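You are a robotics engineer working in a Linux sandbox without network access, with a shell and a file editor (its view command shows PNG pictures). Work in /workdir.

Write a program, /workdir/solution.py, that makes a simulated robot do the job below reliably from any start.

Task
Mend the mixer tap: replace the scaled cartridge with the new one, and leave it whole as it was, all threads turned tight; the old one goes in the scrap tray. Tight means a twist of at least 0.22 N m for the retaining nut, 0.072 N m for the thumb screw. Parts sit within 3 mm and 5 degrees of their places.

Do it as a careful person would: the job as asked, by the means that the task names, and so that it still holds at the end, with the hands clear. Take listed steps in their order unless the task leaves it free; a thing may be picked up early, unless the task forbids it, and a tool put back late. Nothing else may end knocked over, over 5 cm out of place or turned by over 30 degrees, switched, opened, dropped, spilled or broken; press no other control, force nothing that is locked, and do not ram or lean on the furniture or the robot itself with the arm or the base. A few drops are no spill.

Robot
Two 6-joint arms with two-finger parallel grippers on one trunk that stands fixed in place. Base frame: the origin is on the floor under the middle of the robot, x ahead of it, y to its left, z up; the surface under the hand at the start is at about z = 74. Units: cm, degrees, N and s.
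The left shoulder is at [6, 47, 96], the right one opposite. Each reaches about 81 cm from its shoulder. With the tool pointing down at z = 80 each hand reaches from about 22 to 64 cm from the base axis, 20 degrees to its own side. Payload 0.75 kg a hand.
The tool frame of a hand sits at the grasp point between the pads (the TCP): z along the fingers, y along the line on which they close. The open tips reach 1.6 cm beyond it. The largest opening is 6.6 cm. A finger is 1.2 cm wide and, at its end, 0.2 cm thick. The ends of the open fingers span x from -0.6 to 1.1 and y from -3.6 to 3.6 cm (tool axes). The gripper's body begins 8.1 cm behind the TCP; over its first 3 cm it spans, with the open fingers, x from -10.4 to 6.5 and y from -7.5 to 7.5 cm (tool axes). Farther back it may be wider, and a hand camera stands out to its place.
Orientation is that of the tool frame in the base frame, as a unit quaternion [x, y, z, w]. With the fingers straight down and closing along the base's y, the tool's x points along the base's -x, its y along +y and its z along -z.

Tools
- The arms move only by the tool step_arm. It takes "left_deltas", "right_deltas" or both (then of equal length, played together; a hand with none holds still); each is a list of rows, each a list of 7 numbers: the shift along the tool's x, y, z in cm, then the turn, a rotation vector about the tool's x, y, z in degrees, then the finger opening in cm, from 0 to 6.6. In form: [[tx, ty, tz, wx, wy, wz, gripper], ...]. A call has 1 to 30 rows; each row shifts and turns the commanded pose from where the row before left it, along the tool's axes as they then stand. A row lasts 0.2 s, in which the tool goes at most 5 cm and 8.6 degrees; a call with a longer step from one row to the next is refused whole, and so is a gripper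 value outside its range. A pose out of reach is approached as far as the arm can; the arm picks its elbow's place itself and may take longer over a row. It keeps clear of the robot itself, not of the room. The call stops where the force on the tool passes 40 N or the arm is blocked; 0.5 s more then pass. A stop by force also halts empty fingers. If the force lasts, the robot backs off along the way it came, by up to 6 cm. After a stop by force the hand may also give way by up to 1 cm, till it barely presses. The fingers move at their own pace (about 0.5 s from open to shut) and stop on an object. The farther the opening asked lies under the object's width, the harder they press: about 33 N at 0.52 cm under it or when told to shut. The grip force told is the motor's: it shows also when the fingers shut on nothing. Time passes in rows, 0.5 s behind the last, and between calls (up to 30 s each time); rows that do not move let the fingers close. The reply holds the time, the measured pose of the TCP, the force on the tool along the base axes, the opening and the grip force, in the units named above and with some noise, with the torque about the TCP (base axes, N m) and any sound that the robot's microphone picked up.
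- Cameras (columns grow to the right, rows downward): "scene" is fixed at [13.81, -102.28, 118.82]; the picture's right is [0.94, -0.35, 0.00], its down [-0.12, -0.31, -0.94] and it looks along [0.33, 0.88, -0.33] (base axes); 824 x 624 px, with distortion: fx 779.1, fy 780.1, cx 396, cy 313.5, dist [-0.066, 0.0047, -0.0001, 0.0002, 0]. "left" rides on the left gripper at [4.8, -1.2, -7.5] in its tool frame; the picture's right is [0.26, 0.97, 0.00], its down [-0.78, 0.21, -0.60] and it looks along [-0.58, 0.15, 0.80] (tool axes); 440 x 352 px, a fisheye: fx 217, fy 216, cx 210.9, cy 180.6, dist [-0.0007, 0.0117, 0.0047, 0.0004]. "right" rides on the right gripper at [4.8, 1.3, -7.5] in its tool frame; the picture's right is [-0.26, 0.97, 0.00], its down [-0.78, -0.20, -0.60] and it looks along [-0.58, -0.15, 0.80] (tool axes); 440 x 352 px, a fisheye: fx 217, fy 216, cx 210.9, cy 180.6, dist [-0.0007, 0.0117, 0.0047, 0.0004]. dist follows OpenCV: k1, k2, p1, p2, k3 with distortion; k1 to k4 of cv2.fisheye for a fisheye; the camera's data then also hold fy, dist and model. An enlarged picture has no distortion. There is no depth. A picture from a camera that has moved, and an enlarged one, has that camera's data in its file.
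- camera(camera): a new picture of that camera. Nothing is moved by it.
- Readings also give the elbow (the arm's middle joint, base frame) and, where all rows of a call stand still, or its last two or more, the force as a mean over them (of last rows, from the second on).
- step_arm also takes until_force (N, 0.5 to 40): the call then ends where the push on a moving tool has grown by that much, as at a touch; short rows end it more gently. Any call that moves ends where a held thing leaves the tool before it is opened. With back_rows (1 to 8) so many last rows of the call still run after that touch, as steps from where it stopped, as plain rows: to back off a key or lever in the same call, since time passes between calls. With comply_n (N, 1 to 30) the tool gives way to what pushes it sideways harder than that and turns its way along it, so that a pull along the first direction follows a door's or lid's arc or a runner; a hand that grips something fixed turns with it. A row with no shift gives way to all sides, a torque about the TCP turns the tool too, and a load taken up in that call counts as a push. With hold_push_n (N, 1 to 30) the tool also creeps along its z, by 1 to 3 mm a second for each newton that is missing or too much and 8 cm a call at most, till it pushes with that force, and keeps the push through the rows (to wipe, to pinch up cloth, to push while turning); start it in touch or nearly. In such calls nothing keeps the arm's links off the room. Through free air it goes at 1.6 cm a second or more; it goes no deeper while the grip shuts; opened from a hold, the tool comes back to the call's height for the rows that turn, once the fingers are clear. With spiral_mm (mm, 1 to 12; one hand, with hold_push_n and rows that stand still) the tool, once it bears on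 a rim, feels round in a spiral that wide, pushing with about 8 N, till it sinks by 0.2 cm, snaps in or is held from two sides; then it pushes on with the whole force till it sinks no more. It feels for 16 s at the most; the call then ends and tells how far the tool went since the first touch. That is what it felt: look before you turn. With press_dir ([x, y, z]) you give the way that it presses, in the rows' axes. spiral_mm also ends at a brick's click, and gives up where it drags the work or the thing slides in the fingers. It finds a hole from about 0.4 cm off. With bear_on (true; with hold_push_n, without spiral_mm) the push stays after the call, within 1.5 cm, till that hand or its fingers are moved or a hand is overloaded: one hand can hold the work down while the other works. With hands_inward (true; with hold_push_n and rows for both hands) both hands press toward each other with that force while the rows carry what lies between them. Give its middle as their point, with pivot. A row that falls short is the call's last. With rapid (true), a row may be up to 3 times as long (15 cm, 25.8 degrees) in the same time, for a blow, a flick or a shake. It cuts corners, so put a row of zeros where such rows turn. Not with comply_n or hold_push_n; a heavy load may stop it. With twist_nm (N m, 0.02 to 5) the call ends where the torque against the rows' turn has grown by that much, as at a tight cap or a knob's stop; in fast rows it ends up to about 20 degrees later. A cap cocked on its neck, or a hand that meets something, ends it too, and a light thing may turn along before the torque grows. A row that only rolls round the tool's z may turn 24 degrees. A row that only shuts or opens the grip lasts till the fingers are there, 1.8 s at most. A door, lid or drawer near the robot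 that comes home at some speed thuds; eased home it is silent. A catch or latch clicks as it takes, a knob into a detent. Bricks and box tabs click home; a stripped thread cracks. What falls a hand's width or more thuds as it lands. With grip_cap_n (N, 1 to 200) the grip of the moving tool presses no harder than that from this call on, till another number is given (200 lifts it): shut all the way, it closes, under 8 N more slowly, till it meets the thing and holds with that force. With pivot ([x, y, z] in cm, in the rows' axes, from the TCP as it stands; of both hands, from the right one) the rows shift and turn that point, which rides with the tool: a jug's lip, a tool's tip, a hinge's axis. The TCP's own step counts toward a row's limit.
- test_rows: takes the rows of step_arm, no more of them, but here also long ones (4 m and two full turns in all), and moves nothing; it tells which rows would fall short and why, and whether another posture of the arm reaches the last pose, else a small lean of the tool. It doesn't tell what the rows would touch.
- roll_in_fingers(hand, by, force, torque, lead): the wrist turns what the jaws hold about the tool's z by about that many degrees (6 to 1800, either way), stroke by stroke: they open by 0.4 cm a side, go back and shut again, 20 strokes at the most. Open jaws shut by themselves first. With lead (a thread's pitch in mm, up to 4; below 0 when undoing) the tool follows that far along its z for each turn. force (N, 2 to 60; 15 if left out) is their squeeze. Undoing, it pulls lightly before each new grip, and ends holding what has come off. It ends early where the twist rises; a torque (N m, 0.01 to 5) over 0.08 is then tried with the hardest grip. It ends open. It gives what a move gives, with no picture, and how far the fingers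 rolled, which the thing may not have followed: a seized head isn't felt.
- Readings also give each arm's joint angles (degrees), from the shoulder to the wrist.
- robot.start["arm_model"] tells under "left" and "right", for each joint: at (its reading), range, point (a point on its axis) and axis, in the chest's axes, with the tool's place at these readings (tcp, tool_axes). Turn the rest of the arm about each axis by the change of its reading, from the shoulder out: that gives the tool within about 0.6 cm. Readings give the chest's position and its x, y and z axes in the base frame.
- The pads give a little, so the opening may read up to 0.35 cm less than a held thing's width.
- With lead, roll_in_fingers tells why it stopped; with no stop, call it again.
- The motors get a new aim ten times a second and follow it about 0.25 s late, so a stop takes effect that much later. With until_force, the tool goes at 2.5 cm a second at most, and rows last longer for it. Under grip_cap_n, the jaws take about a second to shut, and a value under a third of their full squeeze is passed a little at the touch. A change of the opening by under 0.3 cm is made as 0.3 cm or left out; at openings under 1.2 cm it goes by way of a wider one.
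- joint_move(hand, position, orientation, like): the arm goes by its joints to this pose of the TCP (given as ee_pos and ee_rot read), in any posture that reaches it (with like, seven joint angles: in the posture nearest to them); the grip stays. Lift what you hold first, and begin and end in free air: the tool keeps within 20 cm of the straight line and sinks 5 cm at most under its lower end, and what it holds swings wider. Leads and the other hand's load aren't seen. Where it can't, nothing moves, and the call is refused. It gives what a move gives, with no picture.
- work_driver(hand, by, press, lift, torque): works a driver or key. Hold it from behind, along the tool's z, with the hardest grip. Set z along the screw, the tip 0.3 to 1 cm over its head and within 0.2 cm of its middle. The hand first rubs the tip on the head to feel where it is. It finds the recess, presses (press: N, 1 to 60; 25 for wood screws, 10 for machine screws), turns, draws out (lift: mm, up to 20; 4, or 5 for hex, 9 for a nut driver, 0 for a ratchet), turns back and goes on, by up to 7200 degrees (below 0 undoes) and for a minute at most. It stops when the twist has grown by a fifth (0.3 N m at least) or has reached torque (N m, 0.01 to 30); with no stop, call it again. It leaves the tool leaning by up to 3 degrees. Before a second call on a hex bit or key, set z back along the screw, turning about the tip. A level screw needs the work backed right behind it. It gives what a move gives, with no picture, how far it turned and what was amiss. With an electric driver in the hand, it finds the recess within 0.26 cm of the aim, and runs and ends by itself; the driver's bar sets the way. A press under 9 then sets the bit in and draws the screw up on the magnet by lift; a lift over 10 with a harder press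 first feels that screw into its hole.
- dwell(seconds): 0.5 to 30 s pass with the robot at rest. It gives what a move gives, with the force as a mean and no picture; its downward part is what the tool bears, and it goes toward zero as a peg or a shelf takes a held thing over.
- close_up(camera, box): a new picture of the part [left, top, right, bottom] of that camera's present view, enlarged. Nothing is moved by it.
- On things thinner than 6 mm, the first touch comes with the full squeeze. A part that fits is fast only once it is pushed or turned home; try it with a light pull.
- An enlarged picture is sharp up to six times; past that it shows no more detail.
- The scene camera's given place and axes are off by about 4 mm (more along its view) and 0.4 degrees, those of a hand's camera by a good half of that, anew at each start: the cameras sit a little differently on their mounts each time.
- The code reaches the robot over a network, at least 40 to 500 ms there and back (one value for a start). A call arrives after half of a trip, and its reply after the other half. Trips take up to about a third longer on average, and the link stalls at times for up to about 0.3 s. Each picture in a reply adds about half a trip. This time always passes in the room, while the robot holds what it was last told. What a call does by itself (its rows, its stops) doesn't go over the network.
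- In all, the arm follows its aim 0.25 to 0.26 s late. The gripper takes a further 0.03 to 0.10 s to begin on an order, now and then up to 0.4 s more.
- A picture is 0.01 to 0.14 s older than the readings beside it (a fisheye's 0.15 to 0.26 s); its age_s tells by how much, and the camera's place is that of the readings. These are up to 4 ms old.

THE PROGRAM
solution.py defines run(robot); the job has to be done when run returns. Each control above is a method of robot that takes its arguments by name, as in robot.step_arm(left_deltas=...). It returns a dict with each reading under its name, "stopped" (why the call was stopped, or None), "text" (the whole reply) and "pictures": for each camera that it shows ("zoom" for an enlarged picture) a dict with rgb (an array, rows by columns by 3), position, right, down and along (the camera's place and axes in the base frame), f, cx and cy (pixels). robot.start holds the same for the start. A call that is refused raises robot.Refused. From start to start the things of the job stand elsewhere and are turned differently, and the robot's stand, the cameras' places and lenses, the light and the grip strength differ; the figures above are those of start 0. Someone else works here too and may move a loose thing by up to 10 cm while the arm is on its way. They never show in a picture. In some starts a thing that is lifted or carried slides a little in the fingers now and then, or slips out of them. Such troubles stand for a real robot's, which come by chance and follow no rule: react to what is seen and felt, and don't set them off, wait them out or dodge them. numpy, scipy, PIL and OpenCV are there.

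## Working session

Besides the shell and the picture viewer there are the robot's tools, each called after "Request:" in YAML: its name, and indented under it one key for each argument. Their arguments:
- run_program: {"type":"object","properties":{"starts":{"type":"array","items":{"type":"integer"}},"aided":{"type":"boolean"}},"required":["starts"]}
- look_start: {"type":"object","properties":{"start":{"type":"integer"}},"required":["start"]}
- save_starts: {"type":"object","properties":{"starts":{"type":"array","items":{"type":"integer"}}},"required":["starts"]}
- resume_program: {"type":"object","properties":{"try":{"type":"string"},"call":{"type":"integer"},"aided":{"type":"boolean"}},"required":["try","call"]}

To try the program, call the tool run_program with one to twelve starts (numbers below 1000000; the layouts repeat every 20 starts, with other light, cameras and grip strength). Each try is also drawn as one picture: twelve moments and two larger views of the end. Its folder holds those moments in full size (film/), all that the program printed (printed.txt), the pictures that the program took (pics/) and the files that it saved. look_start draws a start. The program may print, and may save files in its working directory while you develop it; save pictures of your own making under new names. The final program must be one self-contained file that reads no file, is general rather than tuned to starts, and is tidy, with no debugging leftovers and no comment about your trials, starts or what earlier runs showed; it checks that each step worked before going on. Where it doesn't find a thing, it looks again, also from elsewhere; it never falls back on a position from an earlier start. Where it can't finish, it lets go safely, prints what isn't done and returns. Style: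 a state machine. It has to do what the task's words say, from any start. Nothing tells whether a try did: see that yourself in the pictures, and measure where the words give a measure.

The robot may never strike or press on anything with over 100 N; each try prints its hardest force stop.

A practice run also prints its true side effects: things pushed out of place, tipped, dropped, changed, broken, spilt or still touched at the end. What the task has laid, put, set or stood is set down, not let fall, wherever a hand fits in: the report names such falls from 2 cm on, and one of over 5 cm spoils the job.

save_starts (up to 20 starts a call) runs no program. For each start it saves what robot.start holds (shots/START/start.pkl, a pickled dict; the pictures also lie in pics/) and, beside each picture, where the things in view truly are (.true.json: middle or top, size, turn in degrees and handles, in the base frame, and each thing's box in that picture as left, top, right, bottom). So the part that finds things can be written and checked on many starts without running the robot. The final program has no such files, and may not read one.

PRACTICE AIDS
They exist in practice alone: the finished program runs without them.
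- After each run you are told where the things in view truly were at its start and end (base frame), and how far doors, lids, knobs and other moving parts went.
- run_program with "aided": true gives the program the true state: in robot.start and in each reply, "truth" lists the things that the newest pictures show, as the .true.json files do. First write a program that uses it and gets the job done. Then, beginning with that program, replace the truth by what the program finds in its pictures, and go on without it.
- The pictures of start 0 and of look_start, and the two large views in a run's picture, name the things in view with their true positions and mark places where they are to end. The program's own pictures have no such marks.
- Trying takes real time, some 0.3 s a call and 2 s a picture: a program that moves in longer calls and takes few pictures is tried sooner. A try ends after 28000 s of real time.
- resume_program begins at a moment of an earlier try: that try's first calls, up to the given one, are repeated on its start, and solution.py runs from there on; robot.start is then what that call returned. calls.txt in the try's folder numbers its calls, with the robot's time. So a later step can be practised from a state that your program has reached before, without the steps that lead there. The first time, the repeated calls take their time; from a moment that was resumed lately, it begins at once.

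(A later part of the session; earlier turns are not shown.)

```bash
cd /workdir/dev; cat src/30_shapes.py src/40_vision.py
```

```text
# ---------------------------------------------------------------- shapes

ANY = (0.0, 0.0, 0.0)
COOL = (-1.0, 0.0, 1.0)
RED = (1.0, -1.0, 0.0)
BRASS = (0.5, 0.5, -1.0)
BROWN = (1.5, -2.3, 0.5)
DARK = (-0.33, -0.33, -0.33)


def prism(outline, bottom, top):
    return [(x, y, z) for x, y in outline for z in (bottom, top)]


def oblong(half_x, half_y, y=0.0):
    return [(-half_x, y - half_y), (half_x, y - half_y), (half_x, y + half_y), (-half_x, y + half_y)]


def ring(radius, count=24):
    angles = np.arange(count) * 2 * np.pi / count
    return radius * np.c_[np.cos(angles), np.sin(angles)]


class Shape:
    """The edges that a thing shows and the convex solids that it hides others with, in its own frame.

    An edge point is a row of place, direction, outward side and tint: the mix of log colours in which the
    inside is stronger than the outside, or ANY for an edge of unknown look. The thing looks the same after a
    turn by `period` degrees (0: after any turn), and is told from what it stands on by its marked edges.
    A `rough` shape is so many times less exact than the others.
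    """

    def __init__(self, period=0, rough=1.0):
        self.period, self.rough = period, rough
        self.rows, self.marks, self.walls, self.solids, self.corners = [], [], [], [], np.zeros((0, 3))

    def solid(self, points):
        self.solids.append(np.unique(ConvexHull(points).equations.round(6), axis=0))
        self.corners = np.vstack([self.corners, points])
        return self

    def mark(self, tint, last=1):
        """Marks the edges that were added last."""
        self.marks += [np.c_[rows[:, :9], np.tile(tint, (len(rows), 1))] for rows in self.rows[-last:]]
        return self

    def line(self, a, b, outward, tint=ANY, step=0.2):
        self.rows.append(self.segment(a, b, outward, tint, step))
        return self

    @staticmethod
    def segment(a, b, outward, tint, step):
        a, b = np.array(a, float), np.array(b, float)
        count = max(2, int(norm(b - a) / step))
        along = (np.arange(count)[:, None] + 1) / (count + 1)
        return np.c_[a + (b - a) * along, np.tile(np.r_[(b - a) / norm(b - a), outward, tint], (count, 1))]

    def loop(self, outline, z, tint=ANY, step=0.2, corner=0.0):
        for a, b in zip(np.array(outline), np.roll(outline, -1, axis=0)):
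            x, y = along = (b - a) / norm(b - a)
            self.line((*(a + corner * along), z), (*(b - corner * along), z), (y, -x, 0), tint, step)
        return self

    def circle(self, radius, z, tint=ANY, centre=(0, 0)):
        unit = ring(1.0, int(np.clip(radius * 30, 16, 60)))
        zero = np.zeros(len(unit))
        self.rows.append(np.c_[centre + radius * unit, zero + z, -unit[:, 1], unit[:, 0], zero, unit, zero,
                               np.tile(tint, (len(unit), 1))])
        return self

    def round(self, bottom, top, radius, top_radius=None, tint=None):
        """A cylinder or cone about the z axis; with a tint, its outline counts as an edge."""
        top_radius = top_radius or radius
        if tint is not None:
            self.walls.append((bottom, top, radius, top_radius, tint))
        return self.solid([(*p, bottom) for p in ring(radius)] + [(*p, top) for p in ring(top_radius)])

    def edges(self, eye):
        rows = list(self.rows)
        for bottom, top, radius, top_radius, tint in self.walls:
            reach = radius + (top_radius - radius) * (eye[2] - bottom) / (top - bottom)
            if abs(reach) < norm(eye[:2]):
                for side in (-1, 1):
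                    angle = np.arctan2(eye[1], eye[0]) + side * np.arccos(reach / norm(eye[:2]))
                    out = np.array([np.cos(angle), np.sin(angle)])
                    rows.append(self.segment((*out * radius, bottom), (*out * top_radius, top), (*out, 0), tint, 0.15))
        return np.vstack(rows)

    def distance(self, points):
        return min((points @ planes[:, :3].T + planes[:, 3]).max(axis=1).min() for planes in self.solids)

    def hides(self, points, eye, margin):
        hidden = np.zeros(len(points), bool)
        for planes in self.solids:
            height = points @ planes[:, :3].T + planes[:, 3] - margin
            rate = (eye - points) @ planes[:, :3].T + 1e-12
            crossing = -height / rate
            enter = np.where(rate < 0, crossing, 0).max(axis=1)
            hidden |= np.maximum(enter, 0) < np.minimum(np.where(rate > 0, crossing, 1).min(axis=1), 1)
        return hidden


def finger_shape(width):
    shape = Shape()
    for side in (-1, 1):
        def at(x, y, z):
            return x, side * (width / 2 + y), z
        shape.solid([at(x, y, z) for z, xs, ys in ((1.6, (-0.15, 0.87), (0, 0.25)), (-1.5, (-1.25, 1.45), (0.25, 1.55)),
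                                                   (-6, (-2.8, 2.3), (0.6, 3.5))) for x in xs for y in ys])
        shape.line(at(0.863, 0.274, 1.4), at(1.447, 1.545, -1.5), (1, side, 0), DARK)
        if width > 3.7:
            shape.line(at(0.05, 0, 1.6), at(0.7, 0, 1.6), (0, -side, 0.3), DARK, 0.1)
            shape.line(at(-0.268, 0.025, 1.3), at(-1.238, 0.293, -1.5), (-0.3, -side, 0), DARK)
    return shape


def hand_points(width):
    """Points on the fingers, the camera and the gripper's body."""
    fingers = finger_shape(width).corners
    between = (fingers.reshape(2, 3, 4, 3)[:, 1:] + fingers.reshape(2, 3, 4, 3)[:, :-1]).reshape(-1, 3) / 2
    body = [(x, y, -8.1) for x in np.linspace(-10.4, 6.5, 7) for y in np.linspace(-7.5, 7.5, 6)]
    return np.vstack([fingers, between, body, prism([(x, y) for x in (3.5, 7) for y in (-3, 0, 3)], -8, -5.8)])


def tray_shape(half_x, half_y, height, period, tint, mark):
    shape = Shape(period, 10).loop(oblong(half_x, half_y), height - 0.2, tint, 0.5, 1.8).mark(mark, 4)
    for side in (-1, 1):
        shape.solid(prism([(side * x, y) for x in (half_x - 0.4, half_x - 0.1) for y in (-half_y, half_y)], 0, height - 0.2))
        shape.solid(prism([(x, side * y) for y in (half_y - 0.4, half_y - 0.1) for x in (-half_x, half_x)], 0, height - 0.2))
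    return shape


def tap_shape(rough):
    shape = Shape(180, rough).loop(oblong(7.98, 7.48), 0.37, COOL, 0.3).mark(COOL, 4).solid(prism(oblong(7.9, 7.4), 0, 0.3))
    shape.solid(prism(oblong(4.7, 3.7), 0.4, 4.2)).round(4, 12.3, 2.52)
    return shape.solid(prism(oblong(1.7, 5.8, -5.8), 6, 10.5)) if rough == 1 else shape


def lever_shape():
    shape = Shape(360).round(0, 2.2, 2.05, 1.97).solid([(x, y, z + rise) for x in (-1.1, 1.1) for z in (1.4, 1.95)
                                                        for y, rise in ((-1.5, 0), (-8.7, 0.75))])
    shape.circle(1.97, 2.2).line((1.15, -2.4, 2), (1.04, -6.5, 2.4), (1, 0, 0)).line((-1.15, -2.4, 2), (-1.04, -6.5, 2.4), (-1, 0, 0))
    return shape.mark(COOL, 3).circle(0.28, 2.27).circle(0.225, 2.15, COOL, (0.5, -3.07)).circle(0.225, 2.15, RED, (-0.5, -3.07))


def cartridge_shape(tint, mark):
    shape = Shape(180).round(0, 3.35, 1.75, tint=tint).circle(1.75, 3.35).mark(mark).circle(1.75, 0.05, tint)
    shape.round(3.35, 4.72, 1.2, tint=ANY).circle(1.2, 3.5).circle(1.2, 4.72)
    shape.solid(prism(oblong(0.5, 0.5), 4.7, 6.6)).loop(oblong(0.5, 0.5), 6.6, ANY, 0.1)
    for side in (-1, 1):
        shape.solid(prism([(side * x, y) for x in (1.65, 2.0) for y in (-0.38, 0.38)], 2.7, 3.45))
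        shape.line((side * 2.0, -0.38, 3.45), (side * 2.0, 0.38, 3.45), (side, 0, 0), tint, 0.08).mark(mark)
        for y in (-0.38, 0.38):
            shape.line((side * 1.78, y, 3.45), (side * 2.0, y, 3.45), (0, np.sign(y), 0), tint, 0.05)
    return shape


TABLE_Z = 74.0
FLOOR = 0.4

SHAPES = {
    "plate": tap_shape(10),
    "tap": tap_shape(1),
    "neck": Shape().round(0, 0.9, 2.0).circle(2.6, 0).circle(2.0, 0.9, BRASS),
    "tray": tray_shape(13, 13, 1.6, 90, ANY, BROWN),
    "holder": Shape().round(0, 1.2, 1.2, tint=COOL).circle(1.2, 1.2).mark(COOL).circle(1.2, 0, COOL),
    "scrap": tray_shape(7.5, 6, 3, 180, RED, RED),
    "cover": Shape().round(0, 1.28, 1.2, 1.17, ANY).circle(1.17, 1.28).mark(COOL).circle(1.2, 0),
    "screw": Shape().round(0, 0.77, 0.79, tint=BRASS).circle(0.79, 0.77, BRASS).mark(BRASS).circle(0.69, 0.9),
    "lever": lever_shape(),
    "dome": Shape().round(0, 1.65, 2.6).round(1.65, 2.52, 2.6, 2.1).circle(2.6, 1.65).circle(2.1, 2.52).mark(COOL).circle(1.3, 2.7),
    "nut": Shape().round(0, 1.6, 2.29).circle(2.29, 1.6, BRASS).mark(BRASS).circle(1.25, 1.6, np.negative(BRASS)).mark(np.negative(BRASS)),
    "old": cartridge_shape(ANY, DARK),
    "new": cartridge_shape(COOL, COOL),
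}

# ---------------------------------------------------------------- pictures

class View:
    """One picture, and the lens that it was taken through."""

    def __init__(self, picture):
        self.rgb = picture["rgb"]
        self.light = self.rgb.astype(np.float32) + 12
        self.size = np.array(self.rgb.shape[1::-1])
        self.focus = np.array([picture["f"], picture.get("fy", picture["f"])])
        self.centre = np.array([picture["cx"], picture["cy"]])
        self.fisheye = picture.get("model") == "fisheye"
        self.dist = np.array(picture.get("dist", np.zeros(5)), float)
        axes = np.array([picture["right"], picture["down"], picture["along"]]).T
        self.pose = frame(Rotation.from_matrix(axes).as_matrix(), picture["position"])

    def project(self, points):
        k = self.dist
        if self.fisheye:
            radius = np.linalg.norm(points[..., :2], axis=-1, keepdims=True) + 1e-9
            angle = np.arctan2(radius, points[..., 2:])
            flat = points[..., :2] / radius * angle * np.polyval([*k[::-1], 1], np.minimum(angle, 1.4) ** 2)
        else:
            flat = points[..., :2] / np.maximum(points[..., 2:], 1e-2)
            flat = flat * np.polyval([k[1], k[0], 1], np.minimum(np.sum(flat ** 2, axis=-1, keepdims=True), 1))
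        return flat * self.focus + self.centre

    def inside(self, pixels, border=3):
        return np.all((pixels > border) & (pixels < self.size - 1 - border), axis=-1)

    def sample(self, pixels, image):
        grid = pixels.reshape(len(pixels), -1, 2).astype(np.float32)
        values = [cv2.remap(image, part[..., 0], part[..., 1], cv2.INTER_LINEAR, borderMode=cv2.BORDER_REPLICATE)
                  for part in np.array_split(grid, 1 + grid.shape[1] // 30000, axis=1)]
        return np.hstack(values).reshape(pixels.shape[:-1] + image.shape[2:])

    def edginess(self, pixels, normal, tint, blur, close=False):
        """How much each of a row of pixels per edge point looks like that edge.

        Slopes count against the brightness at each pixel, or for a `close` row against its mean, which is exacter.
        """
        smooth = cv2.GaussianBlur(self.light, (0, 0), blur)
        level = self.sample(pixels, smooth)
        level = level.mean(axis=1, keepdims=True) if close else level
        by_x, by_y = (self.sample(pixels, slope) * blur / level for slope in np.gradient(smooth, axis=(1, 0)))
        nx, ny = normal[..., 0, None], normal[..., 1, None]
        across, along = by_x * nx + by_y * ny, by_y * nx - by_x * ny
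        tinted = -np.sum(across * tint[:, None], axis=-1) - np.abs(np.sum(along * tint[:, None], axis=-1))
        plain = (np.linalg.norm(across, axis=-1) - np.linalg.norm(along, axis=-1)) / 1.7
        return np.where(tint.any(axis=1)[:, None], tinted, plain)

    def candidates(self, shape, ground, reach, headings, blockers, count=3):
        """The likeliest poses of a shape within `reach` of the origin of the frame `ground`, standing on its xy plane."""
        marks = np.vstack(shape.marks)
        marks = marks[::max(1, len(marks) // 40)]
        step = float(np.clip(np.abs(marks[:, :2]).max() / 8, 0.15, 0.8))
        shades = np.log(cv2.GaussianBlur(self.light, (0, 0), 1.0))
        for other, pose in blockers:
            shades[self.covered(other, pose)] = np.nan
        shades[[0, -1]] = shades[:, [0, -1]] = np.nan
        spots = np.stack(np.meshgrid(*[np.arange(-reach, reach, step)] * 2, [0.0]), axis=-1).reshape(-1, 3)
        spots = spots[np.linalg.norm(spots, axis=1) < reach]
        scores = []
        for angle in headings:
            inner, outer = (self.sample(self.project(apply(ground, spots + apply(turn(z=angle), points)[:, None])), shades)
                            for points in (marks[:, :3] - step * marks[:, 6:9], marks[:, :3] + step * marks[:, 6:9]))
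            scores.append(np.nan_to_num(np.tanh(np.sum((inner - outer) * marks[:, None, 9:], axis=-1) / 0.2)).mean(axis=0))
        scores, poses = np.array(scores), []
        for _ in range(count):
            angle, spot = np.unravel_index(scores.argmax(), scores.shape)
            if scores[angle, spot] > 0.2:
                poses.append(shift(*spots[spot]) @ turn(z=headings[angle]))
            scores[:, np.linalg.norm(spots - spots[spot], axis=1) < 6 * step] = 0
        return poses

    def covered(self, shape, pose):
        """Which pixels a shape covers."""
        small = np.stack(np.meshgrid(*(np.arange(0, size, 4.0) for size in self.size)), axis=-1)
        flat = ((small - self.centre) / self.focus).reshape(-1, 2)
        angle = np.linalg.norm(flat, axis=1, keepdims=True) + 1e-9
        rays = np.c_[flat / angle * np.sin(angle), np.cos(angle)] if self.fisheye else np.c_[flat, np.ones(len(flat))]
        mask = shape.hides(apply(invert(pose), 30 * rays), invert(pose)[:3, 3], 0.2).reshape(small.shape[:2])
        return cv2.resize(mask.astype(np.uint8), tuple(self.size), interpolation=cv2.INTER_NEAREST) > 0

    def box_for(self, points):
        """The part of this fisheye's view whose enlargement just holds the points."""
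        flat = np.clip(points[:, :2] / np.maximum(points[:, 2:], 1e-2), -1.1, 1.1)
        middle, half = (flat.max(axis=0) + flat.min(axis=0)) / 2, np.ptp(flat, axis=0).max() / 2
        want = np.r_[middle - half, middle + half]
        aim = want.copy()
        for _ in range(12):
            sides = self.project(np.array([[aim[0], middle[1], 1], [middle[0], aim[1], 1],
                                           [aim[2], middle[1], 1], [middle[0], aim[3], 1]]))
            box = np.clip(sides[range(4), [0, 1, 0, 1]], 0, np.tile(self.size, 2))
            corners = (box[[[0, 1], [2, 1], [2, 3], [0, 3]]] - self.centre) / self.focus
            got = cv2.fisheye.undistortPoints(corners[:, None], np.eye(3), self.dist)[:, 0]
            aim = np.clip(aim + 0.6 * (want - np.r_[got.min(axis=0), got.max(axis=0)]), -1.2, 1.2)
        return [int(value) for value in np.round(box)]


class Fit:
    """Lays a shape's edges onto those in a picture, starting from a pose in the camera's frame and its covariance."""
    CONTRAST = 0.03
    BIAS = np.array([0.015, 0.015, 0.03, 0.3, 0.3, 0.1])

    def __init__(self, view, shape, pose, covariance, blockers):
        self.view, self.shape, self.pose, self.blockers = view, shape, pose, blockers
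        ray = np.r_[0.004 * invert(pose)[:3, 3], 0, 0, 0]
        self.bias = (np.diag(self.BIAS ** 2) + np.outer(ray, ray)) * shape.rough ** 2
        self.prior = covariance + self.bias
        self.twist = np.zeros(6)
        self.share, self.count, self.surprise = 0.0, 0, 0.0
        if self.search():
            for reach in (4.0, 2.5, 2.0):
                self.refine(reach)

    def trace(self):
        """The visible edge points at the present twist: pixel, outward normal, tint and motion per twist."""
        pose = self.pose @ from_twist(self.twist)
        eye = invert(pose)[:3, 3]
        rows = self.shape.edges(eye)
        seen = apply(pose, rows[:, :3])
        shown = ~self.shape.hides(rows[:, :3], eye, -0.03) & (seen[:, 2] > 1) & self.view.inside(self.view.project(seen))
        for shape, other in self.blockers:
            shown &= ~shape.hides(apply(invert(other), seen), invert(other)[:3, 3], 0.06)
        rows = rows[shown]

        def pixels(points, twist=np.zeros(6)):
            return self.view.project(apply(pose @ from_twist(twist), points))
        at = pixels(rows[:, :3])
        along = pixels(rows[:, :3] + 0.01 * rows[:, 3:6]) - at
        normal = along[:, ::-1] * [1, -1] / (np.linalg.norm(along, axis=1, keepdims=True) + 1e-12)
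        normal *= np.sign(np.sum(normal * (pixels(rows[:, :3] + 0.01 * rows[:, 6:9]) - at), axis=1, keepdims=True))
        motion = np.stack([(pixels(rows[:, :3], 0.01 * unit) - at) / 0.01 for unit in np.eye(6)], axis=-1)
        return at, normal, rows[:, 9:], motion

    def search(self):
        """Narrows a cloud of twists down on the best-looking ones, from blurred edges to sharp ones."""
        random = np.random.default_rng(0)
        cloud, stiffness = 2.0 * self.prior, np.linalg.inv(self.prior)
        for _ in range(8):
            at, normal, tint, motion = self.trace()
            if len(at) < 12:
                return False
            across = np.einsum("ni,nij->nj", normal, motion)
            scatter = np.sqrt(np.mean(np.sum(across @ cloud * across, axis=1)))
            if scatter < 1.0:
                break
            steps = random.multivariate_normal(np.zeros(6), cloud, 800)
            look = self.view.edginess(at[:, None] + (motion @ steps.T).transpose(0, 2, 1), normal[:, None], tint,
                                      max(1.0, scatter / 4))
            twists = self.twist + steps
            score = 100 * np.tanh(look / (2 * self.CONTRAST)).mean(axis=0) - np.sum(twists @ stiffness * twists, axis=1) / 2
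            best = twists[np.argsort(score)[-30:]]
            self.twist, cloud = best.mean(axis=0), 1.5 * np.cov(best.T) + 0.05 * cloud
        return True

    def refine(self, reach):
        at, normal, tint, motion = self.trace()
        if len(at) < 12:
            self.share, self.count = 0.0, 0
            return
        steps = np.arange(-reach - 0.5, reach + 0.6, 0.5)
        look = self.view.edginess(at[:, None] + normal[:, None] * steps[:, None], normal[:, None], tint, 1.0, close=True)
        before, here, after = look[:, :-2], look[:, 1:-1], look[:, 2:]
        peaks = np.where((here >= before) & (here >= after), here * (1 - 0.6 * (steps[1:-1] / reach) ** 2), -1)
        pick = np.arange(len(at)), peaks.argmax(axis=1)
        found = (peaks[pick] > 0) & (here[pick] > self.CONTRAST / 2)
        bend = np.minimum(before[pick] - 2 * here[pick] + after[pick], -1e-9)
        across = np.einsum("ni,nij->nj", normal, motion)
        offset = steps[1:-1][pick[1]] + 0.25 * np.clip((before[pick] - after[pick]) / bend, -2, 2) + across @ self.twist
        for _ in range(4):
            miss = offset - across @ self.twist
            weight = found * np.tanh(here[pick] / self.CONTRAST) / (1 + (miss / (reach / 3)) ** 2) * min(1.0, 100 / len(at))
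            information, pull = across.T * weight @ across, across.T @ (weight * offset)
            self.twist = np.linalg.solve(information + np.linalg.inv(self.prior), pull)
        soften = np.linalg.inv(np.eye(6) + information @ self.bias)
        self.information, self.pull = soften @ information, soften @ pull
        self.good = found & (np.abs(miss) < 1.2)
        self.share, self.count = self.good.mean(), len(at)
        self.surprise = np.sqrt(self.twist @ np.linalg.solve(self.prior, self.twist))

    def evidence(self, covariance):
        """The log likelihood of this fit, if the pose that it started from was as unsure as `covariance`."""
        mixed = np.eye(6) + self.information @ covariance
        return (self.pull @ covariance @ np.linalg.solve(mixed, self.pull) - np.linalg.slogdet(mixed)[1]) / 2
```

```bash
cd /workdir/dev; cat src/50_arm.py src/60_sight.py
```

```text
# ---------------------------------------------------------------- the arms

class Arm:
    """One arm with its fingers and camera. Poses are true ones, as far as the belief knows them."""
    PLAY = np.array([0.09, 0.6, 0.24, 0.15, 0.12, 0.15])
    OPEN = 6.6
    SWING = 162.0

    def __init__(self, robot, belief, side):
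        self.robot, self.belief, self.side = robot, belief, side
        self.chain = Chain(robot.start, side)
        self.lens = View(robot.start["pictures"][side])
        self.mount = invert(self.read_pose(robot.start)) @ self.lens.pose
        belief.add_arm(side, self.chain, self.mount)
        self.eye = side + " eye"
        self.opening = self.OPEN
        self.lead = np.zeros(6)
        self.take(robot.start)

    def read_pose(self, reply):
        return frame(Rotation.from_quat(reply[self.side + "_ee_rot"]).as_matrix(), reply[self.side + "_ee_pos"])

    def take(self, reply):
        reading = self.read_pose(reply)
        self.joints = np.array(reply[self.side + "_joint angles"])[Chain.JOINTS]
        at, jacobian = self.chain.forward(self.joints)
        self.joints += np.linalg.solve(jacobian.T @ jacobian + 1e-3 * np.eye(6), jacobian.T @ to_twist(invert(at) @ reading))
        self.belief.read(self.side, reading, self.joints)
        self.width, self.squeeze = reply[self.side + "_width"], reply[self.side + "_grasp_force"]
        self.force, self.torque = np.array(reply[self.side + "_force"]), np.array(reply[self.side + "_ft_torque"])
        self.stopped, self.text = reply["stopped"], reply["text"]

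    @property
    def pose(self):
        return self.belief.pose(self.side)

    def in_model(self, pose):
        """A true pose of the tool, as the arm's model has it."""
        base = self.belief.local[self.side + " base"] @ shift(*-self.chain.shoulder)
        rest = invert(self.chain.forward(self.joints)[0]) @ self.belief.readings[self.side][0] @ self.belief.local[self.side]
        return invert(base) @ pose @ invert(rest)

    def solve(self, pose, near):
        """The joint readings at which the tool truly has this pose."""
        offsets = self.belief.offsets[self.side + " joints"]
        return self.chain.inverse(self.in_model(pose), near + offsets) - offsets

    def lack(self, pose):
        """By how much the arm is too short for a pose."""
        return norm(apply(self.in_model(pose), self.chain.wrist) - self.chain.shoulder) - self.chain.reach

    def feasible(self, pose, tip=0.0):
        """The pose, leaning outward about the point `tip` cm ahead of the TCP as far as the arm's reach asks."""
        pivot, bearing = apply(pose, [0, 0, tip]), np.radians(self.bearing(pose))
        for _ in range(6):
            lean = np.degrees(max(0.0, self.lack(pose)) / (norm(self.chain.wrist) + tip))
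            pose = shift(*pivot) @ turn(lean * np.sin(bearing), -lean * np.cos(bearing)) @ shift(*-pivot) @ pose
        return pose

    def send(self, rows, **options):
        rows = [[float(value) for value in row] + [float(self.opening)] for row in rows]
        self.take(self.robot.step_arm(**{self.side + "_deltas": rows}, **options))

    def drive(self, path, rest=0, **options):
        """Goes through joint readings, a row each; every joint's aim leads by the play that its friction leaves."""
        before, lead, aims = self.joints, self.lead, [self.joints + self.lead]
        for last, joints in zip([before] + path, path):
            lead = np.clip(lead + (joints - last) * self.PLAY / 0.06, -self.PLAY, self.PLAY)
            aims.append(joints + lead)
        aimed = [self.chain.forward(aim)[0] for aim in aims + aims[-1:] * rest]
        rows = [to_twist(invert(a) @ b) for a, b in zip(aimed, aimed[1:])]
        for first in range(0, len(rows), 30):
            self.send(rows[first:first + 30], **options)
            if self.stopped:
                self.lead = np.zeros(6)
                return
        moved = (self.joints - before) * np.sign(lead) > 0.06
        self.lead = np.where(moved, lead, np.clip(aims[-1] - self.joints, -0.7 * self.PLAY, 0.7 * self.PLAY))

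    def follow(self, poses, **options):
        path = [self.joints]
        for pose in poses:
            last = path[-1]
            joints = self.solve(self.feasible(pose), last)
            step = to_twist(invert(self.chain.forward(last)[0]) @ self.chain.forward(joints)[0])
            count = int(max(norm(step[:3]) / 3.8, norm(step[3:]) / 7.2)) + 1
            path += [last + (joints - last) * (row + 1) / count for row in range(count)]
        self.drive(path[1:], **options)

    def bearing(self, pose):
        return np.degrees(np.arctan2(*(pose[:3, 3] - self.chain.shoulder)[1::-1]))

    def wrist_turn(self, pose):
        """How far the hand is turned, seen from above, from where its last joint is centred."""
        return wrap(heading(pose @ DOWN) - self.bearing(pose))

    def line(self, target, start=None, pace=3.0):
        """Poses along the straight way to a target, at most `pace` cm apart, that keep the last joint in its range."""
        start = self.pose if start is None else start
        spin = self.wrist_turn(target) - self.wrist_turn(start) + self.bearing(target) - self.bearing(start)
        lean, way = to_twist(invert(turn(z=spin) @ start) @ target)[3:], target[:3, 3] - start[:3, 3]
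        count = int(np.ceil(max(norm(way) / pace, (abs(spin) + norm(lean)) / min(6.5, 8 * pace), 1e-3)))
        return [frame((turn(z=spin * part) @ start @ turn(*lean * part))[:3, :3], start[:3, 3] + way * part)
                for part in np.arange(1, count + 1) / count]

    def go(self, target, pace=3.0, **options):
        self.follow(self.line(target, pace=pace), **options)

    def miss(self, target, tip=0.0):
        """How far the point `tip` cm ahead of the TCP is off its place, and the tool off its axes, in the tool's frame."""
        return to_twist(invert(target @ shift(z=tip)) @ self.pose @ shift(z=tip))

    def nudge(self, target, tip=0.0, rows=1, **options):
        """A short move by the three big joints alone: the wrist's joints slip by too much at a time."""
        jacobian = carry(shift(z=tip)) @ self.chain.forward(self.joints)[1]
        step = np.zeros(6)
        step[:3] = -np.linalg.solve(jacobian[:3, :3].T @ jacobian[:3, :3] + 2e-4 * np.eye(3),
                                    jacobian[:3, :3].T @ self.miss(target, tip)[:3])
        self.drive([self.joints + step * (row + 1) / rows for row in range(rows)], **options)

    def settle(self, target, tip=0.0, within=0.05, tries=8):
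        target = self.feasible(target, tip)
        for attempt in range(tries):
            miss = self.miss(target, tip)
            if norm(miss[3:]) > 0.8 + 0.1 * attempt + 4 * (within - 0.05):
                self.go(target, pace=0.5)
            elif norm(miss[:2]) > within * (1 + attempt / tries) or abs(miss[2]) > 2 * within:
                self.nudge(target, tip, rows=2)
            else:
                break

    def creep(self, rise, force, over=None, tip=0.0, step=0.2):
        """Goes up (or down) in short steps until something holds against it with that force, and then eases off.

        With `over`, a pose, it keeps above that. It tells whether it got all the way.
        """
        sign, goal = np.sign(rise), self.pose[2, 3] + rise
        free, lag = 2.0, 0.0
        for _ in range(int(abs(rise) / step) + 12):
            before = self.pose
            if sign * (goal - before[2, 3]) < 0.05:
                return True
            length = min(step, abs(goal - before[2, 3]) + 0.04)
            base = before if over is None or lag > 0.15 else shift(z=before[2, 3] - over[2, 3]) @ over
            self.nudge(shift(z=sign * length) @ base, tip, rows=2)
            gain, against = sign * (self.pose[2, 3] - before[2, 3]), -sign * self.force[2]
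            lag = max(0.0, lag + length - gain)
            if gain > 0.6 * length and against < 6:
                free, lag = max(against, 1.0), 0.0
            elif self.stopped or against > free + force:
                break
        if not self.stopped:
            self.send([np.r_[self.pose[2, :3] * -sign * min(lag, 0.8), 0, 0, 0]])
        return False

    def roll(self, angle, step=24.0, **options):
        """Turns the last joint alone."""
        count = int(np.ceil(abs(angle) / step))
        if count:
            self.send([[0, 0, 0, 0, 0, angle / count]] * count, **options)

    def grip(self, opening, **options):
        self.opening = opening
        self.send([np.zeros(6)], **options)

    def picture(self, points=None):
        """The camera's whole view, or the enlarged part of it that holds the points (given in the camera's frame)."""
        if points is None:
            view = View(self.robot.camera(camera=self.side)["pictures"][self.side])
        else:
            view = View(self.robot.close_up(camera=self.side, box=self.lens.box_for(points))["pictures"]["zoom"])
        self.belief.read(self.side, view.pose @ invert(self.mount), self.joints)
        return view



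# ---------------------------------------------------------------- seeing things

class Sight:
    """Finds things in the hands' pictures, and keeps the belief in step with what these show."""
    STANDING = np.array([1, 1, 0.02, 0.05, 0.05, 1])
    SLIDE = np.array([0.15, 0.05, 0.3, 1.5, 5.0, 3.0])
    PAD = shift(z=1.2)

    def __init__(self, belief):
        self.belief = belief
        self.things = set()

    def enter(self, name, parent, pose, sigma):
        self.belief.put(name, parent, pose, sigma)
        self.things.add(name)

    def blockers(self, arm, name=None):
        shapes = {other: SHAPES[other] for other in self.things} | {arm.side: finger_shape(arm.width)}
        return [(shape, self.belief.pose(other, arm.eye)) for other, shape in shapes.items() if other != name]

    def in_fingers(self, name, sigma):
        """The covariance of a held thing that may have moved by `sigma`, along the tool's axes and about the pads."""
        change = carry(invert(self.PAD) @ self.belief.local[name])
        return change @ np.diag(np.square(sigma)) @ change.T

    def doubt(self, name):
        """How a thing may have moved unseen."""
        parent = self.belief.parent[name]
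        if parent in self.belief.chains:
            return self.in_fingers(name, self.SLIDE)
        return np.diag(np.square([0.3, 0.3, 0, 0, 0, 3] if parent is None else np.zeros(6)))

    def fit(self, arm, view, name, least=0.55):
        """Looks for a thing in a picture near where it is believed to be, and tells how much of it was seen."""
        shape, doubt = (finger_shape(arm.width), np.zeros((6, 6))) if name == arm.side else (SHAPES[name], self.doubt(name))
        pose, spread, blockers = self.belief.pose(name, arm.eye), self.belief.spread(name, arm.eye), self.blockers(arm, name)
        fit = Fit(view, shape, pose, spread, blockers)
        if doubt.any() and (fit.share < 0.9 or fit.surprise > 2.5):
            wide = Fit(view, shape, pose, spread + doubt, blockers)
            fit = wide if wide.share > fit.share + 0.03 else fit
        if fit.share < least or fit.count < 20 or fit.surprise > 6:
            return 0.0
        if fit.evidence(spread + doubt) > fit.evidence(spread) + 2:
            self.belief.loosen(name, doubt)
        self.belief.update(name, arm.eye, fit.information, fit.pull)
        return fit.share

    def enlarge(self, arm, *names, room=0.6):
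        """Takes a picture that just holds the named things."""
        points = []
        for name in names:
            pose = self.belief.pose(name, arm.eye)
            shape = finger_shape(arm.width) if name == arm.side else SHAPES[name]
            edges = apply(pose, shape.edges(invert(pose)[:3, 3])[:, :3])
            margin = room + 2 * np.sqrt(np.diag(self.belief.spread(name, arm.eye))[:3].max())
            points += [edges + (margin, margin, 0), edges - (margin, margin, 0)]
        return arm.picture(np.vstack(points))

    def look(self, arm, *names, also=()):
        """Measures the named things in a new picture, and tells whether it showed the first of them."""
        view = self.enlarge(arm, *names)
        return [self.fit(arm, view, name) for name in (*names, *also)][0] > 0

    def candidates(self, arm, view, name, ground, reach):
        """Likely poses of a thing that stands on the xy plane of `ground`, within `reach` of its origin."""
        shape, in_eye = SHAPES[name], invert(self.belief.pose(arm.eye)) @ ground
        headings = np.arange(0, shape.period or 1, 10) - shape.period / 2
        fingers = [(finger_shape(arm.width), self.belief.pose(arm.side, arm.eye))]
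        return [ground @ pose for pose in view.candidates(shape, in_eye, reach, headings, fingers)]

    def sighted(self, arm, name, pose, sigma):
        """Enters a standing thing that was made out to `sigma` (cm) against the camera, wherever that truly is."""
        self.enter(name, None, pose, self.STANDING * [10, 10, 1, 1, 1, 20])
        self.belief.know(name, arm.eye, self.belief.pose(name, arm.eye), [sigma, sigma, np.inf, np.inf, np.inf, 5])

    def best(self, trials, least):
        """Makes each trial on the belief as it is, and keeps what came of the best one, if that is good enough."""
        before = outcome = self.belief.snapshot(), set(self.things)
        for trial in trials:
            score = trial()
            if score > least:
                least, outcome = score, (self.belief.snapshot(), set(self.things))
            self.belief.restore(before[0])
            self.things = set(before[1])
        self.belief.restore(outcome[0])
        self.things = outcome[1]
        return outcome is not before

    def search(self, arm, view, name, ground, reach):
        """Finds a standing thing anew."""
        def trial(pose):
            self.sighted(arm, name, pose, 0.6)
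            return self.fit(arm, view, name)
        return self.best([lambda pose=pose: trial(pose) for pose in self.candidates(arm, view, name, ground, reach)], 0.6)
```

```bash
cd /workdir/dev; cat src/70_job.py
```

```text
# ---------------------------------------------------------------- the job

class Setback(Exception):
    """A step did not work."""


class Thread(NamedTuple):
    length: float
    pitch: float
    light_grip: float
    tight: float


class Part(NamedTuple):
    seat: float          # height of its foot over the table when it is fitted
    depth: float         # how far it slides on from the first touch to its seat
    hold: float          # height of the TCP over its foot
    width: float         # opening of the fingers on it
    rolls: tuple = ()    # headings of the hand against its own; any, if none is given
    thread: Thread = None
    snap: bool = False


CARTRIDGE = Part(10.4, 3.0, 6.7, 0.95, (90, 0, 180, -90))
PARTS = {
    "old": CARTRIDGE,
    "new": CARTRIDGE,
    "nut": Part(12.5, 1.4, 1.9, 4.6, thread=Thread(0.6, 0.15, 8, 0.4)),
    "dome": Part(12.4, 1.7, 1.9, 5.16, snap=True),
    "lever": Part(15.2, 1.8, 2.0, 4.0, (90,)),
    "screw": Part(17.5, 1.0, 1.85, 1.45, thread=Thread(0.35, 0.075, 8, 0.13)),
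    "cover": Part(17.5, 0.9, 1.9, 2.3, snap=True),
}
AS_FOUND = ["old", "nut", "dome", "lever", "screw", "cover"]
MENDED = ["new"] + AS_FOUND[1:]
SEATED = np.array([0.02, 0.02, 0.03, 0.2, 0.2, 1.5])


def hand_at(point, roll):
    return shift(*point) @ turn(z=roll) @ DOWN


class Cell:
    """The two arms among the things on the table: where they may go, and how they find, take and set down a thing."""
    HIGH = 102.0

    def __init__(self, robot):
        self.belief = Belief()
        self.sight = Sight(self.belief)
        self.right, self.left = Arm(robot, self.belief, "right"), Arm(robot, self.belief, "left")
        self.stack = list(AS_FOUND)

    def pose(self, name):
        return self.belief.pose(name)

    def held(self, arm):
        return next((name for name in self.sight.things if self.belief.parent[name] == arm.side), None)

    def clearance(self, points, *ignored):
        return min(SHAPES[name].distance(apply(invert(self.pose(name)), points)) for name in self.sight.things
                   if name not in ignored and self.belief.parent[name] not in self.belief.chains)

    def travel(self, arm, target):
        """Goes up, across and down, high enough over everything near the way."""
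        start, name = arm.pose, self.held(arm)
        hang = 1.6 if name is None else max(1.6, self.belief.local[name][2, 3] + (name == "screw"))
        way = np.linspace(start[:2, 3], target[:2, 3], 30)
        height = max(start[2, 3], target[2, 3])
        for other in self.sight.things - {name}:
            corners = apply(self.pose(other), SHAPES[other].corners)
            gaps = np.linalg.norm(corners[:, None, :2] - way, axis=-1).min(axis=1)
            height = max(height, *(corners[:, 2] + 1.5 + np.where(gaps < 11, hang, np.where(gaps < 15, -5, -99))))
        poses = [start]
        for pose in (shift(z=height - start[2, 3]) @ start, shift(z=height - target[2, 3]) @ target, target):
            if norm(to_twist(invert(poses[-1]) @ pose) * [1, 1, 1, 0.2, 0.2, 0.2]) > 0.3 or pose is target:
                poses += arm.line(pose, poses[-1])
        arm.follow(poses[1:], rest=1)
        self.check_move(arm)

    def check_move(self, arm):
        name = self.held(arm)
        if name and arm.width < PARTS[name].width - 0.45:
            raise Setback(f"the {name} left the fingers")
        if arm.stopped:
            raise Setback(f"the {arm.side} arm was stopped: {arm.stopped}")

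    def park(self, arm):
        arm.opening = arm.OPEN if self.held(arm) is None else arm.opening
        self.travel(arm, hand_at((30, 0.75 * arm.chain.shoulder[1], self.HIGH + 2), 0))

    def view_from(self, arm, point, height, roll):
        """Brings the camera over a point, with the TCP at that height."""
        self.travel(arm, hand_at((*point[:2], height), roll) @ shift(x=0.2 * (height - point[2]) - 4))

    def hunt(self, arm, name, ground, reach, height):
        """Looks for a standing thing round the origin of `ground`, from one place after another."""
        centre = ground[:3, 3]
        for x, y, swing in ((0, 0, 0), (-8, 8, 70), (-8, -8, -70), (6, 0, 0)):
            spot = centre + (x, y, 0)
            self.view_from(arm, spot, height, arm.bearing(shift(*spot)) + swing)
            if self.sight.search(arm, arm.picture(), name, ground, reach):
                return
        raise Setback(f"the {name} was not found")

    # ------------------------------------------------------------ the tap

    def seat(self, name):
        self.sight.enter(name, "tap", shift(z=PARTS[name].seat), SEATED)

    def top(self):
        """What can be seen at the top of the tap."""
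        shown = self.stack[-1:] + ["lever"] * (self.stack[-1:] in (["screw"], ["cover"]))
        return shown + ["neck"] * (len(self.stack) < 2)

    def find_tap(self, first_view=None):
        arm, sight = self.right, self.sight
        ground = self.pose("tap") if "tap" in sight.things else shift(40, -10, TABLE_Z)
        sight.things -= {"tap", "neck", *self.stack}
        if first_view is None or not sight.search(arm, first_view, "plate", ground, 24):
            self.hunt(arm, "plate", ground, 24, self.HIGH)
        self.view_from(arm, self.pose("plate")[:3, 3] + (0, 0, 18), self.HIGH - 1, arm.bearing(self.pose("plate")))
        view = sight.enlarge(arm, "plate", room=4)
        sight.search(arm, view, "plate", self.pose("plate"), 6)
        sight.things.remove("plate")
        plate = self.pose("plate")

        def trial(angle):
            sight.sighted(arm, "tap", plate @ turn(z=angle), 0.4)
            sight.enter("neck", "tap", shift(z=12.4), SEATED / 4)
            for name in self.stack:
                self.seat(name)
            return sight.fit(arm, view, "tap") + (sight.fit(arm, view, "lever", 0.3) if "lever" in self.stack else 0.5)
        angles = (0, 90, 180, 270) if "lever" in self.stack else [90 * round(heading(invert(plate) @ ground) / 90)]
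        if not sight.best([lambda angle=angle: trial(angle) for angle in angles], 1.2):
            raise Setback("the tap was not made out")

    def over_tap(self, height, swing):
        tap = self.pose("tap")
        return hand_at(tap[:3, 3] + (0, 0, height), self.right.bearing(tap) + swing)

    def calibrate(self):
        """Looks at the tap with the hand turned several ways, which tells the errors of the arm and its camera."""
        arm = self.right
        for height, swing in ((25, -40), (24, -130), (23, 130), (22.5, 40)):
            self.travel(arm, self.over_tap(height, swing))
            if not self.sight.look(arm, "tap", self.top()[0], "right", also=self.top()[1:]):
                raise Setback("the tap is not where it was")
            self.sight.look(arm, *self.top())

    def sight_tap(self, arm):
        top = self.top()
        if not self.sight.look(arm, "tap", top[0], also=top[1:]):
            raise Setback("the tap is not where it was")

    # ------------------------------------------------------------ taking and setting down

    def opening_for(self, name):
        return min(Arm.OPEN, PARTS[name].width + 1.6)

    def grip_pose(self, name, roll):
        return hand_at(self.pose(name)[:3, 3] + (0, 0, PARTS[name].hold), roll)

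    def choose_roll(self, arm, name, wanted):
        """The hand's heading for a grip: one that the wrist can do, with room for the fingers, near the wanted one."""
        rolls = [heading(self.pose(name)) + roll for roll in PARTS[name].rolls] or wanted + np.arange(0, 360, 30)
        beneath = [name, "holder", "tap", "neck", *self.stack] if name in self.stack else [name, "holder"]

        def cost(roll):
            pose = self.grip_pose(name, roll)
            room = self.clearance(apply(pose, hand_points(self.opening_for(name))), *beneath)
            return 1000 * (abs(arm.wrist_turn(pose)) > arm.SWING + 1) - 300 * min(room, 1.0) + abs(wrap(roll - wanted))
        return min(rolls, key=cost)

    def approach(self, arm, name, wanted):
        """Brings the open fingers round a thing, looking at it on the way."""
        roll = self.choose_roll(arm, name, wanted)
        arm.opening = self.opening_for(name)
        self.travel(arm, shift(z=3.5 + (name in self.stack)) @ self.grip_pose(name, roll))
        if name in self.stack:
            self.sight_tap(arm)
        if not self.sight.look(arm, name):
            raise Setback(f"the {name} is not where it was")
        roll = self.choose_roll(arm, name, roll)
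        if norm(arm.miss(self.grip_pose(name, roll))[:2]) > 0.4:
            arm.go(shift(z=3) @ self.grip_pose(name, roll), pace=1, rest=1)
            self.sight.look(arm, name)
        arm.go(shift(z=0.2) @ self.grip_pose(name, roll), pace=0.6)
        self.check_move(arm)
        arm.settle(self.grip_pose(name, roll), 1.6, 0.07)

    def close_on(self, arm, name, force=200):
        arm.grip(0, grip_cap_n=force)
        if abs(arm.width - PARTS[name].width) > 0.35:
            width = arm.width
            arm.grip(self.opening_for(name))
            raise Setback(f"the fingers shut to {width} cm, which is not the {name}")

    def hold(self, arm, name):
        """Notes that a thing now rides between the fingers."""
        self.belief.attach(name, arm.side, np.zeros(6))
        self.belief.loosen(name, self.sight.in_fingers(name, [0.03, 0.15, 0.03, 0.4, 0.6, 2]))
        local = self.belief.local[name]
        pad = shift(z=PARTS[name].hold - 1.4)
        row = local[:3, :3][1] @ carry(pad)[:3] / 0.02
        self.belief.update(name, arm.side, np.outer(row, row), -row * (local @ pad)[1, 3] / 0.02)

    def lift(self, arm, name, height):
        arm.go(shift(z=height) @ arm.pose, pace=0.4, rest=1)
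        self.check_move(arm)
        self.sight.look(arm, name)

    def placing(self, name, pose):
        """The tool's pose that puts the held thing at `pose`."""
        return pose @ invert(self.belief.local[name])

    def upright(self, name, point, roll):
        """The pose of the held thing, standing at a point, in which the hand has that heading."""
        return shift(*point) @ turn(z=roll - heading(self.placing(name, np.eye(4)) @ DOWN))

    def set_down(self, arm, name, pose):
        tip = self.belief.local[name][2, 3]
        self.travel(arm, self.placing(name, shift(z=2) @ pose))
        self.sight.look(arm, name)
        arm.go(self.placing(name, shift(z=0.7) @ pose), pace=0.5)
        arm.settle(self.placing(name, shift(z=0.5) @ pose), tip, 0.25)
        self.check_move(arm)
        if arm.creep(-1.8, 3, tip=tip):
            raise Setback(f"the {name} did not come to stand")
        self.belief.know(name, None, pose, [np.inf, np.inf, 0.08, np.inf, np.inf, np.inf])
        self.let_go(arm, name, None, 0.05)
        self.belief.loosen(name, [0.05, 0.05, 1, 10, 10, 0.5])
        self.belief.know(name, None, shift(z=pose[2, 3] - self.pose(name)[2, 3]) @ shift(*self.pose(name)[:3, 3])
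                         @ turn(z=heading(self.pose(name))), [np.inf, np.inf, 0.02, 0.05, 0.05, np.inf])
        self.withdraw(arm, 3.5)
        if not self.sight.look(arm, name):
            raise Setback(f"the {name} does not stand where it was set")

    def let_go(self, arm, name, parent, sigma):
        self.belief.attach(name, parent, np.full(6, sigma))
        arm.grip(self.opening_for(name))

    def withdraw(self, arm, height):
        arm.go(shift(z=height) @ arm.pose, pace=0.8, rest=1)

    def free_place(self, name, points, roll, merit):
        """Where among the points the held thing and the hand have room, and `merit` is highest."""
        def worth(point):
            pose = self.upright(name, point, roll)
            hand = apply(self.placing(name, pose), hand_points(self.opening_for(name)))
            return 10 * min(3.5, self.clearance(np.vstack([hand, apply(pose, SHAPES[name].corners)]))) + merit(point)
        return self.upright(name, max(points, key=worth), roll)

    # ------------------------------------------------------------ fitting and threads

    def mount(self, arm, name, base, seat, roll, rest):
        """Lowers the held part onto the axis of `base` until it is `rest` cm over its seat."""
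        part = PARTS[name]
        spin = 0.0 if part.rolls else heading(invert(self.pose(base)) @ self.upright(name, (0, 0, 0), roll))

        def tool(height):
            return self.placing(name, self.pose(base) @ shift(z=seat + height) @ turn(z=spin))

        def height():
            return self.belief.pose(name, base)[2, 3] - seat
        tip = self.belief.local[name][2, 3] + (name == "screw")
        self.travel(arm, tool(part.depth + 2.0) @ shift(x=-3.5))
        if base == "tap":
            self.sight_tap(arm)
        if not self.sight.look(arm, *(self.top() if base == "tap" else [base])) and base != "tap":
            raise Setback(f"the {base} is not where it was")
        arm.go(tool(part.depth + 1.0), pace=1, rest=1)
        self.sight.look(arm, name)
        arm.go(tool(part.depth + 0.5), pace=0.4)
        self.check_move(arm)
        for attempt, offset in enumerate([(0, 0), *ring(0.08, 6), *ring(0.16, 8)]):
            aim = shift(*offset) @ tool(0)
            arm.settle(shift(z=max(height(), part.depth * (attempt == 0)) + 0.25) @ aim, tip, 0.04)
            if arm.creep(max(rest, part.depth - 0.7) - height() - 0.1, 5, aim, tip) or height() < rest + 0.2:
                if height() > rest + 0.9:
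                    arm.go(shift(z=rest + 0.6 - height()) @ arm.pose, pace=0.3)
                arm.creep(rest - height() - 0.5, 5, tip=tip)
            self.check_move(arm)
            if height() < rest + 0.2:
                return
        raise Setback(f"the {name} does not go on")

    def regrip(self, arm, name, height, last_joint, force):
        """Opens, swings the last joint back, and grips the part again at that height over its seat."""
        arm.grip(min(Arm.OPEN, PARTS[name].width + 1.1))
        arm.roll(last_joint - arm.joints[5])
        self.belief.local[name] = shift(z=PARTS[name].seat + height)
        arm.settle(self.grip_pose(name, heading(arm.pose @ DOWN)), 1.6, 0.07, 3)
        self.close_on(arm, name, force)

    def unscrew(self, arm, name):
        thread, risen = PARTS[name].thread, 0.0
        while risen < 2 * thread.length:
            angle = arm.joints[5] + arm.SWING
            arm.roll(-angle)
            risen += thread.pitch * angle / 360
            if risen > thread.length:
                self.belief.local[name] = shift(z=PARTS[name].seat + thread.length)
                self.belief.loosen(name, [0.03, 0.03, 0.1, 0.5, 0.5, 0])
                before = self.belief.snapshot()
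                self.hold(arm, name)
                if arm.creep(0.5, 6):
                    return
                self.belief.restore(before)
                arm.grip(0)
            self.regrip(arm, name, min(risen, thread.length), arm.SWING, 200)
        raise Setback(f"the {name} does not come off")

    def screw_in(self, arm, name):
        thread, sunk = PARTS[name].thread, 0.0
        self.belief.attach(name, "tap", np.zeros(6))
        self.seat(name)
        arm.send([[0, 0, 0.1, 0, 0, 0]])
        for _ in range(9):
            angle = arm.SWING - arm.joints[5]
            arm.roll(angle)
            arm.send([np.zeros(6)])
            sunk += thread.pitch * angle / 360
            if sunk > 0.5 * thread.length and arm.torque[2] > 0.07 and self.tighten(arm, name):
                return
            self.regrip(arm, name, max(0.0, thread.length - sunk), -arm.SWING, thread.light_grip)
        raise Setback(f"the {name} does not get tight")

    def tighten(self, arm, name):
        thread = PARTS[name].thread
        self.regrip(arm, name, 0.0, 0.0, 200)
        for _ in range(30):
            arm.roll(2.0)
            if arm.torque[2] > thread.tight:
                return True
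        return False


class Job:
    """The state machine: each state does one step, checks it, and names the next."""

    def __init__(self, robot):
        self.cell = Cell(robot)
        self.scrapped = False

    def run(self):
        state = self.survey
        while state:
            state = state()

    def survey(self):
        cell, arm = self.cell, self.cell.right
        ground = shift(40, -42, TABLE_Z) @ turn(z=-90)
        cell.sight.search(arm, arm.lens, "tray", ground, 22)
        cell.travel(cell.left, hand_at((30, 35, cell.HIGH + 2), 0))
        cell.find_tap(arm.lens)
        cell.calibrate()
        return self.survey_trays

    def survey_trays(self):
        cell, arm, sight = self.cell, self.cell.right, self.cell.sight
        cell.hunt(cell.left, "scrap", shift(38, 20, TABLE_Z), 22, cell.HIGH)
        cell.park(cell.left)
        cell.hunt(arm, "tray", cell.pose("tray") if "tray" in sight.things else shift(40, -42, TABLE_Z) @ turn(z=-90), 20, 98)
        view = sight.enlarge(arm, "tray")
        for name in ("new", "holder"):
            floor = cell.pose("tray") @ shift(z=FLOOR)
            if not sight.search(arm, view, name, floor, 17):
                cell.hunt(arm, name, floor, 22, 90)
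        return self.take_off

    def take_off(self):
        cell, arm = self.cell, self.cell.right
        name, part = cell.stack[-1], PARTS[cell.stack[-1]]
        cell.approach(arm, name, arm.bearing(cell.pose("tap")) - arm.SWING + 8 if part.thread else heading(cell.pose("tap")) + 90)
        cell.close_on(arm, name)
        if part.thread:
            cell.unscrew(arm, name)
        else:
            cell.hold(arm, name)
            if not arm.creep(0.5, 15):
                raise Setback(f"the {name} does not come off")
        cell.stack.pop()
        cell.lift(arm, name, part.depth + 1.0)
        return self.hand_over if name == "old" else self.put_aside

    def put_aside(self):
        cell, arm = self.cell, self.cell.right
        name = cell.held(arm)
        if name == "screw":
            cell.mount(arm, name, "holder", 1.2, -90, 0.0)
            cell.let_go(arm, name, None, 0.05)
            cell.withdraw(arm, 3)
            if not cell.sight.look(arm, name):
                raise Setback("the screw does not stand in its holder")
        else:
            tap = cell.pose("tap")[:3, 3]
            points = apply(cell.pose("tray"), [(x, y, FLOOR) for x in np.arange(-9, 9.1, 1.5) for y in np.arange(-9, 9.1, 1.5)])
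            cell.set_down(arm, name, cell.free_place(name, points, -90, lambda point: -0.1 * norm(point - tap)))
        return self.take_off

    def hand_over(self):
        """The right arm cannot reach the scrap tray: it stands the old cartridge where the left one can take it."""
        cell = self.cell
        corners = np.vstack([apply(cell.pose(name), SHAPES[name].corners)[:, :2] for name in ("tap", "tray", "scrap")])
        table = ConvexHull(corners).equations
        points = [np.array([x, y, TABLE_Z]) for x in range(20, 56) for y in range(-16, 16)
                  if (table @ (x, y, 1)).max() < -1.5 and cell.right.lack(hand_at((x, y, 84), 0)) < -1]
        pose = cell.free_place("old", points, -45, lambda point: -max(-2, cell.left.lack(hand_at(point + (0, 0, 8), 0))))
        roll = cell.left.bearing(pose)
        cell.set_down(cell.right, "old", cell.upright("old", pose[:3, 3], roll))
        cell.park(cell.right)
        return self.scrap

    def scrap(self):
        cell, arm = self.cell, self.cell.left
        place = cell.pose("old")
        cell.view_from(arm, place[:3, 3] + (0, 0, 6), 90, arm.bearing(place))
        cell.sight.look(arm, "tap", "left")
        cell.approach(arm, "old", arm.bearing(place))
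        cell.close_on(arm, "old")
        cell.hold(arm, "old")
        cell.lift(arm, "old", 2)
        tray = cell.pose("scrap")
        cell.view_from(arm, tray[:3, 3], 92, arm.bearing(tray))
        if not cell.sight.look(arm, "scrap"):
            raise Setback("the scrap tray is not where it was")
        cell.set_down(arm, "old", cell.upright("old", apply(cell.pose("scrap"), [0, 0, FLOOR]), arm.bearing(tray)))
        cell.park(arm)
        self.scrapped = True
        return self.fetch

    def fetch(self):
        cell, arm = self.cell, self.cell.right
        name = MENDED[len(cell.stack)]
        cell.approach(arm, name, heading(cell.pose(name)) + 90 if PARTS[name].rolls else -90)
        cell.close_on(arm, name)
        cell.hold(arm, name)
        cell.lift(arm, name, 2.2 if name == "screw" else 1.5)
        return self.fit

    def fit(self):
        cell, arm = self.cell, self.cell.right
        name = cell.held(arm)
        part = PARTS[name]
        roll = arm.bearing(cell.pose("tap")) + 100 if part.thread else heading(cell.pose("tap")) + 90
        cell.mount(arm, name, "tap", part.seat, roll, part.thread.length if part.thread else 0.15 * part.snap)
        if part.thread:
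            cell.screw_in(arm, name)
        elif part.snap:
            arm.creep(-0.8, 22)
        cell.let_go(arm, name, "tap", 0.05)
        cell.seat(name)
        cell.stack.append(name)
        cell.withdraw(arm, 3.5)
        if not cell.sight.look(arm, name):
            raise Setback(f"the {name} is not in its place")
        return self.finish if cell.stack == MENDED else self.fetch

    def finish(self):
        self.cell.park(self.cell.right)


def run(robot):
    Job(robot).run()
```

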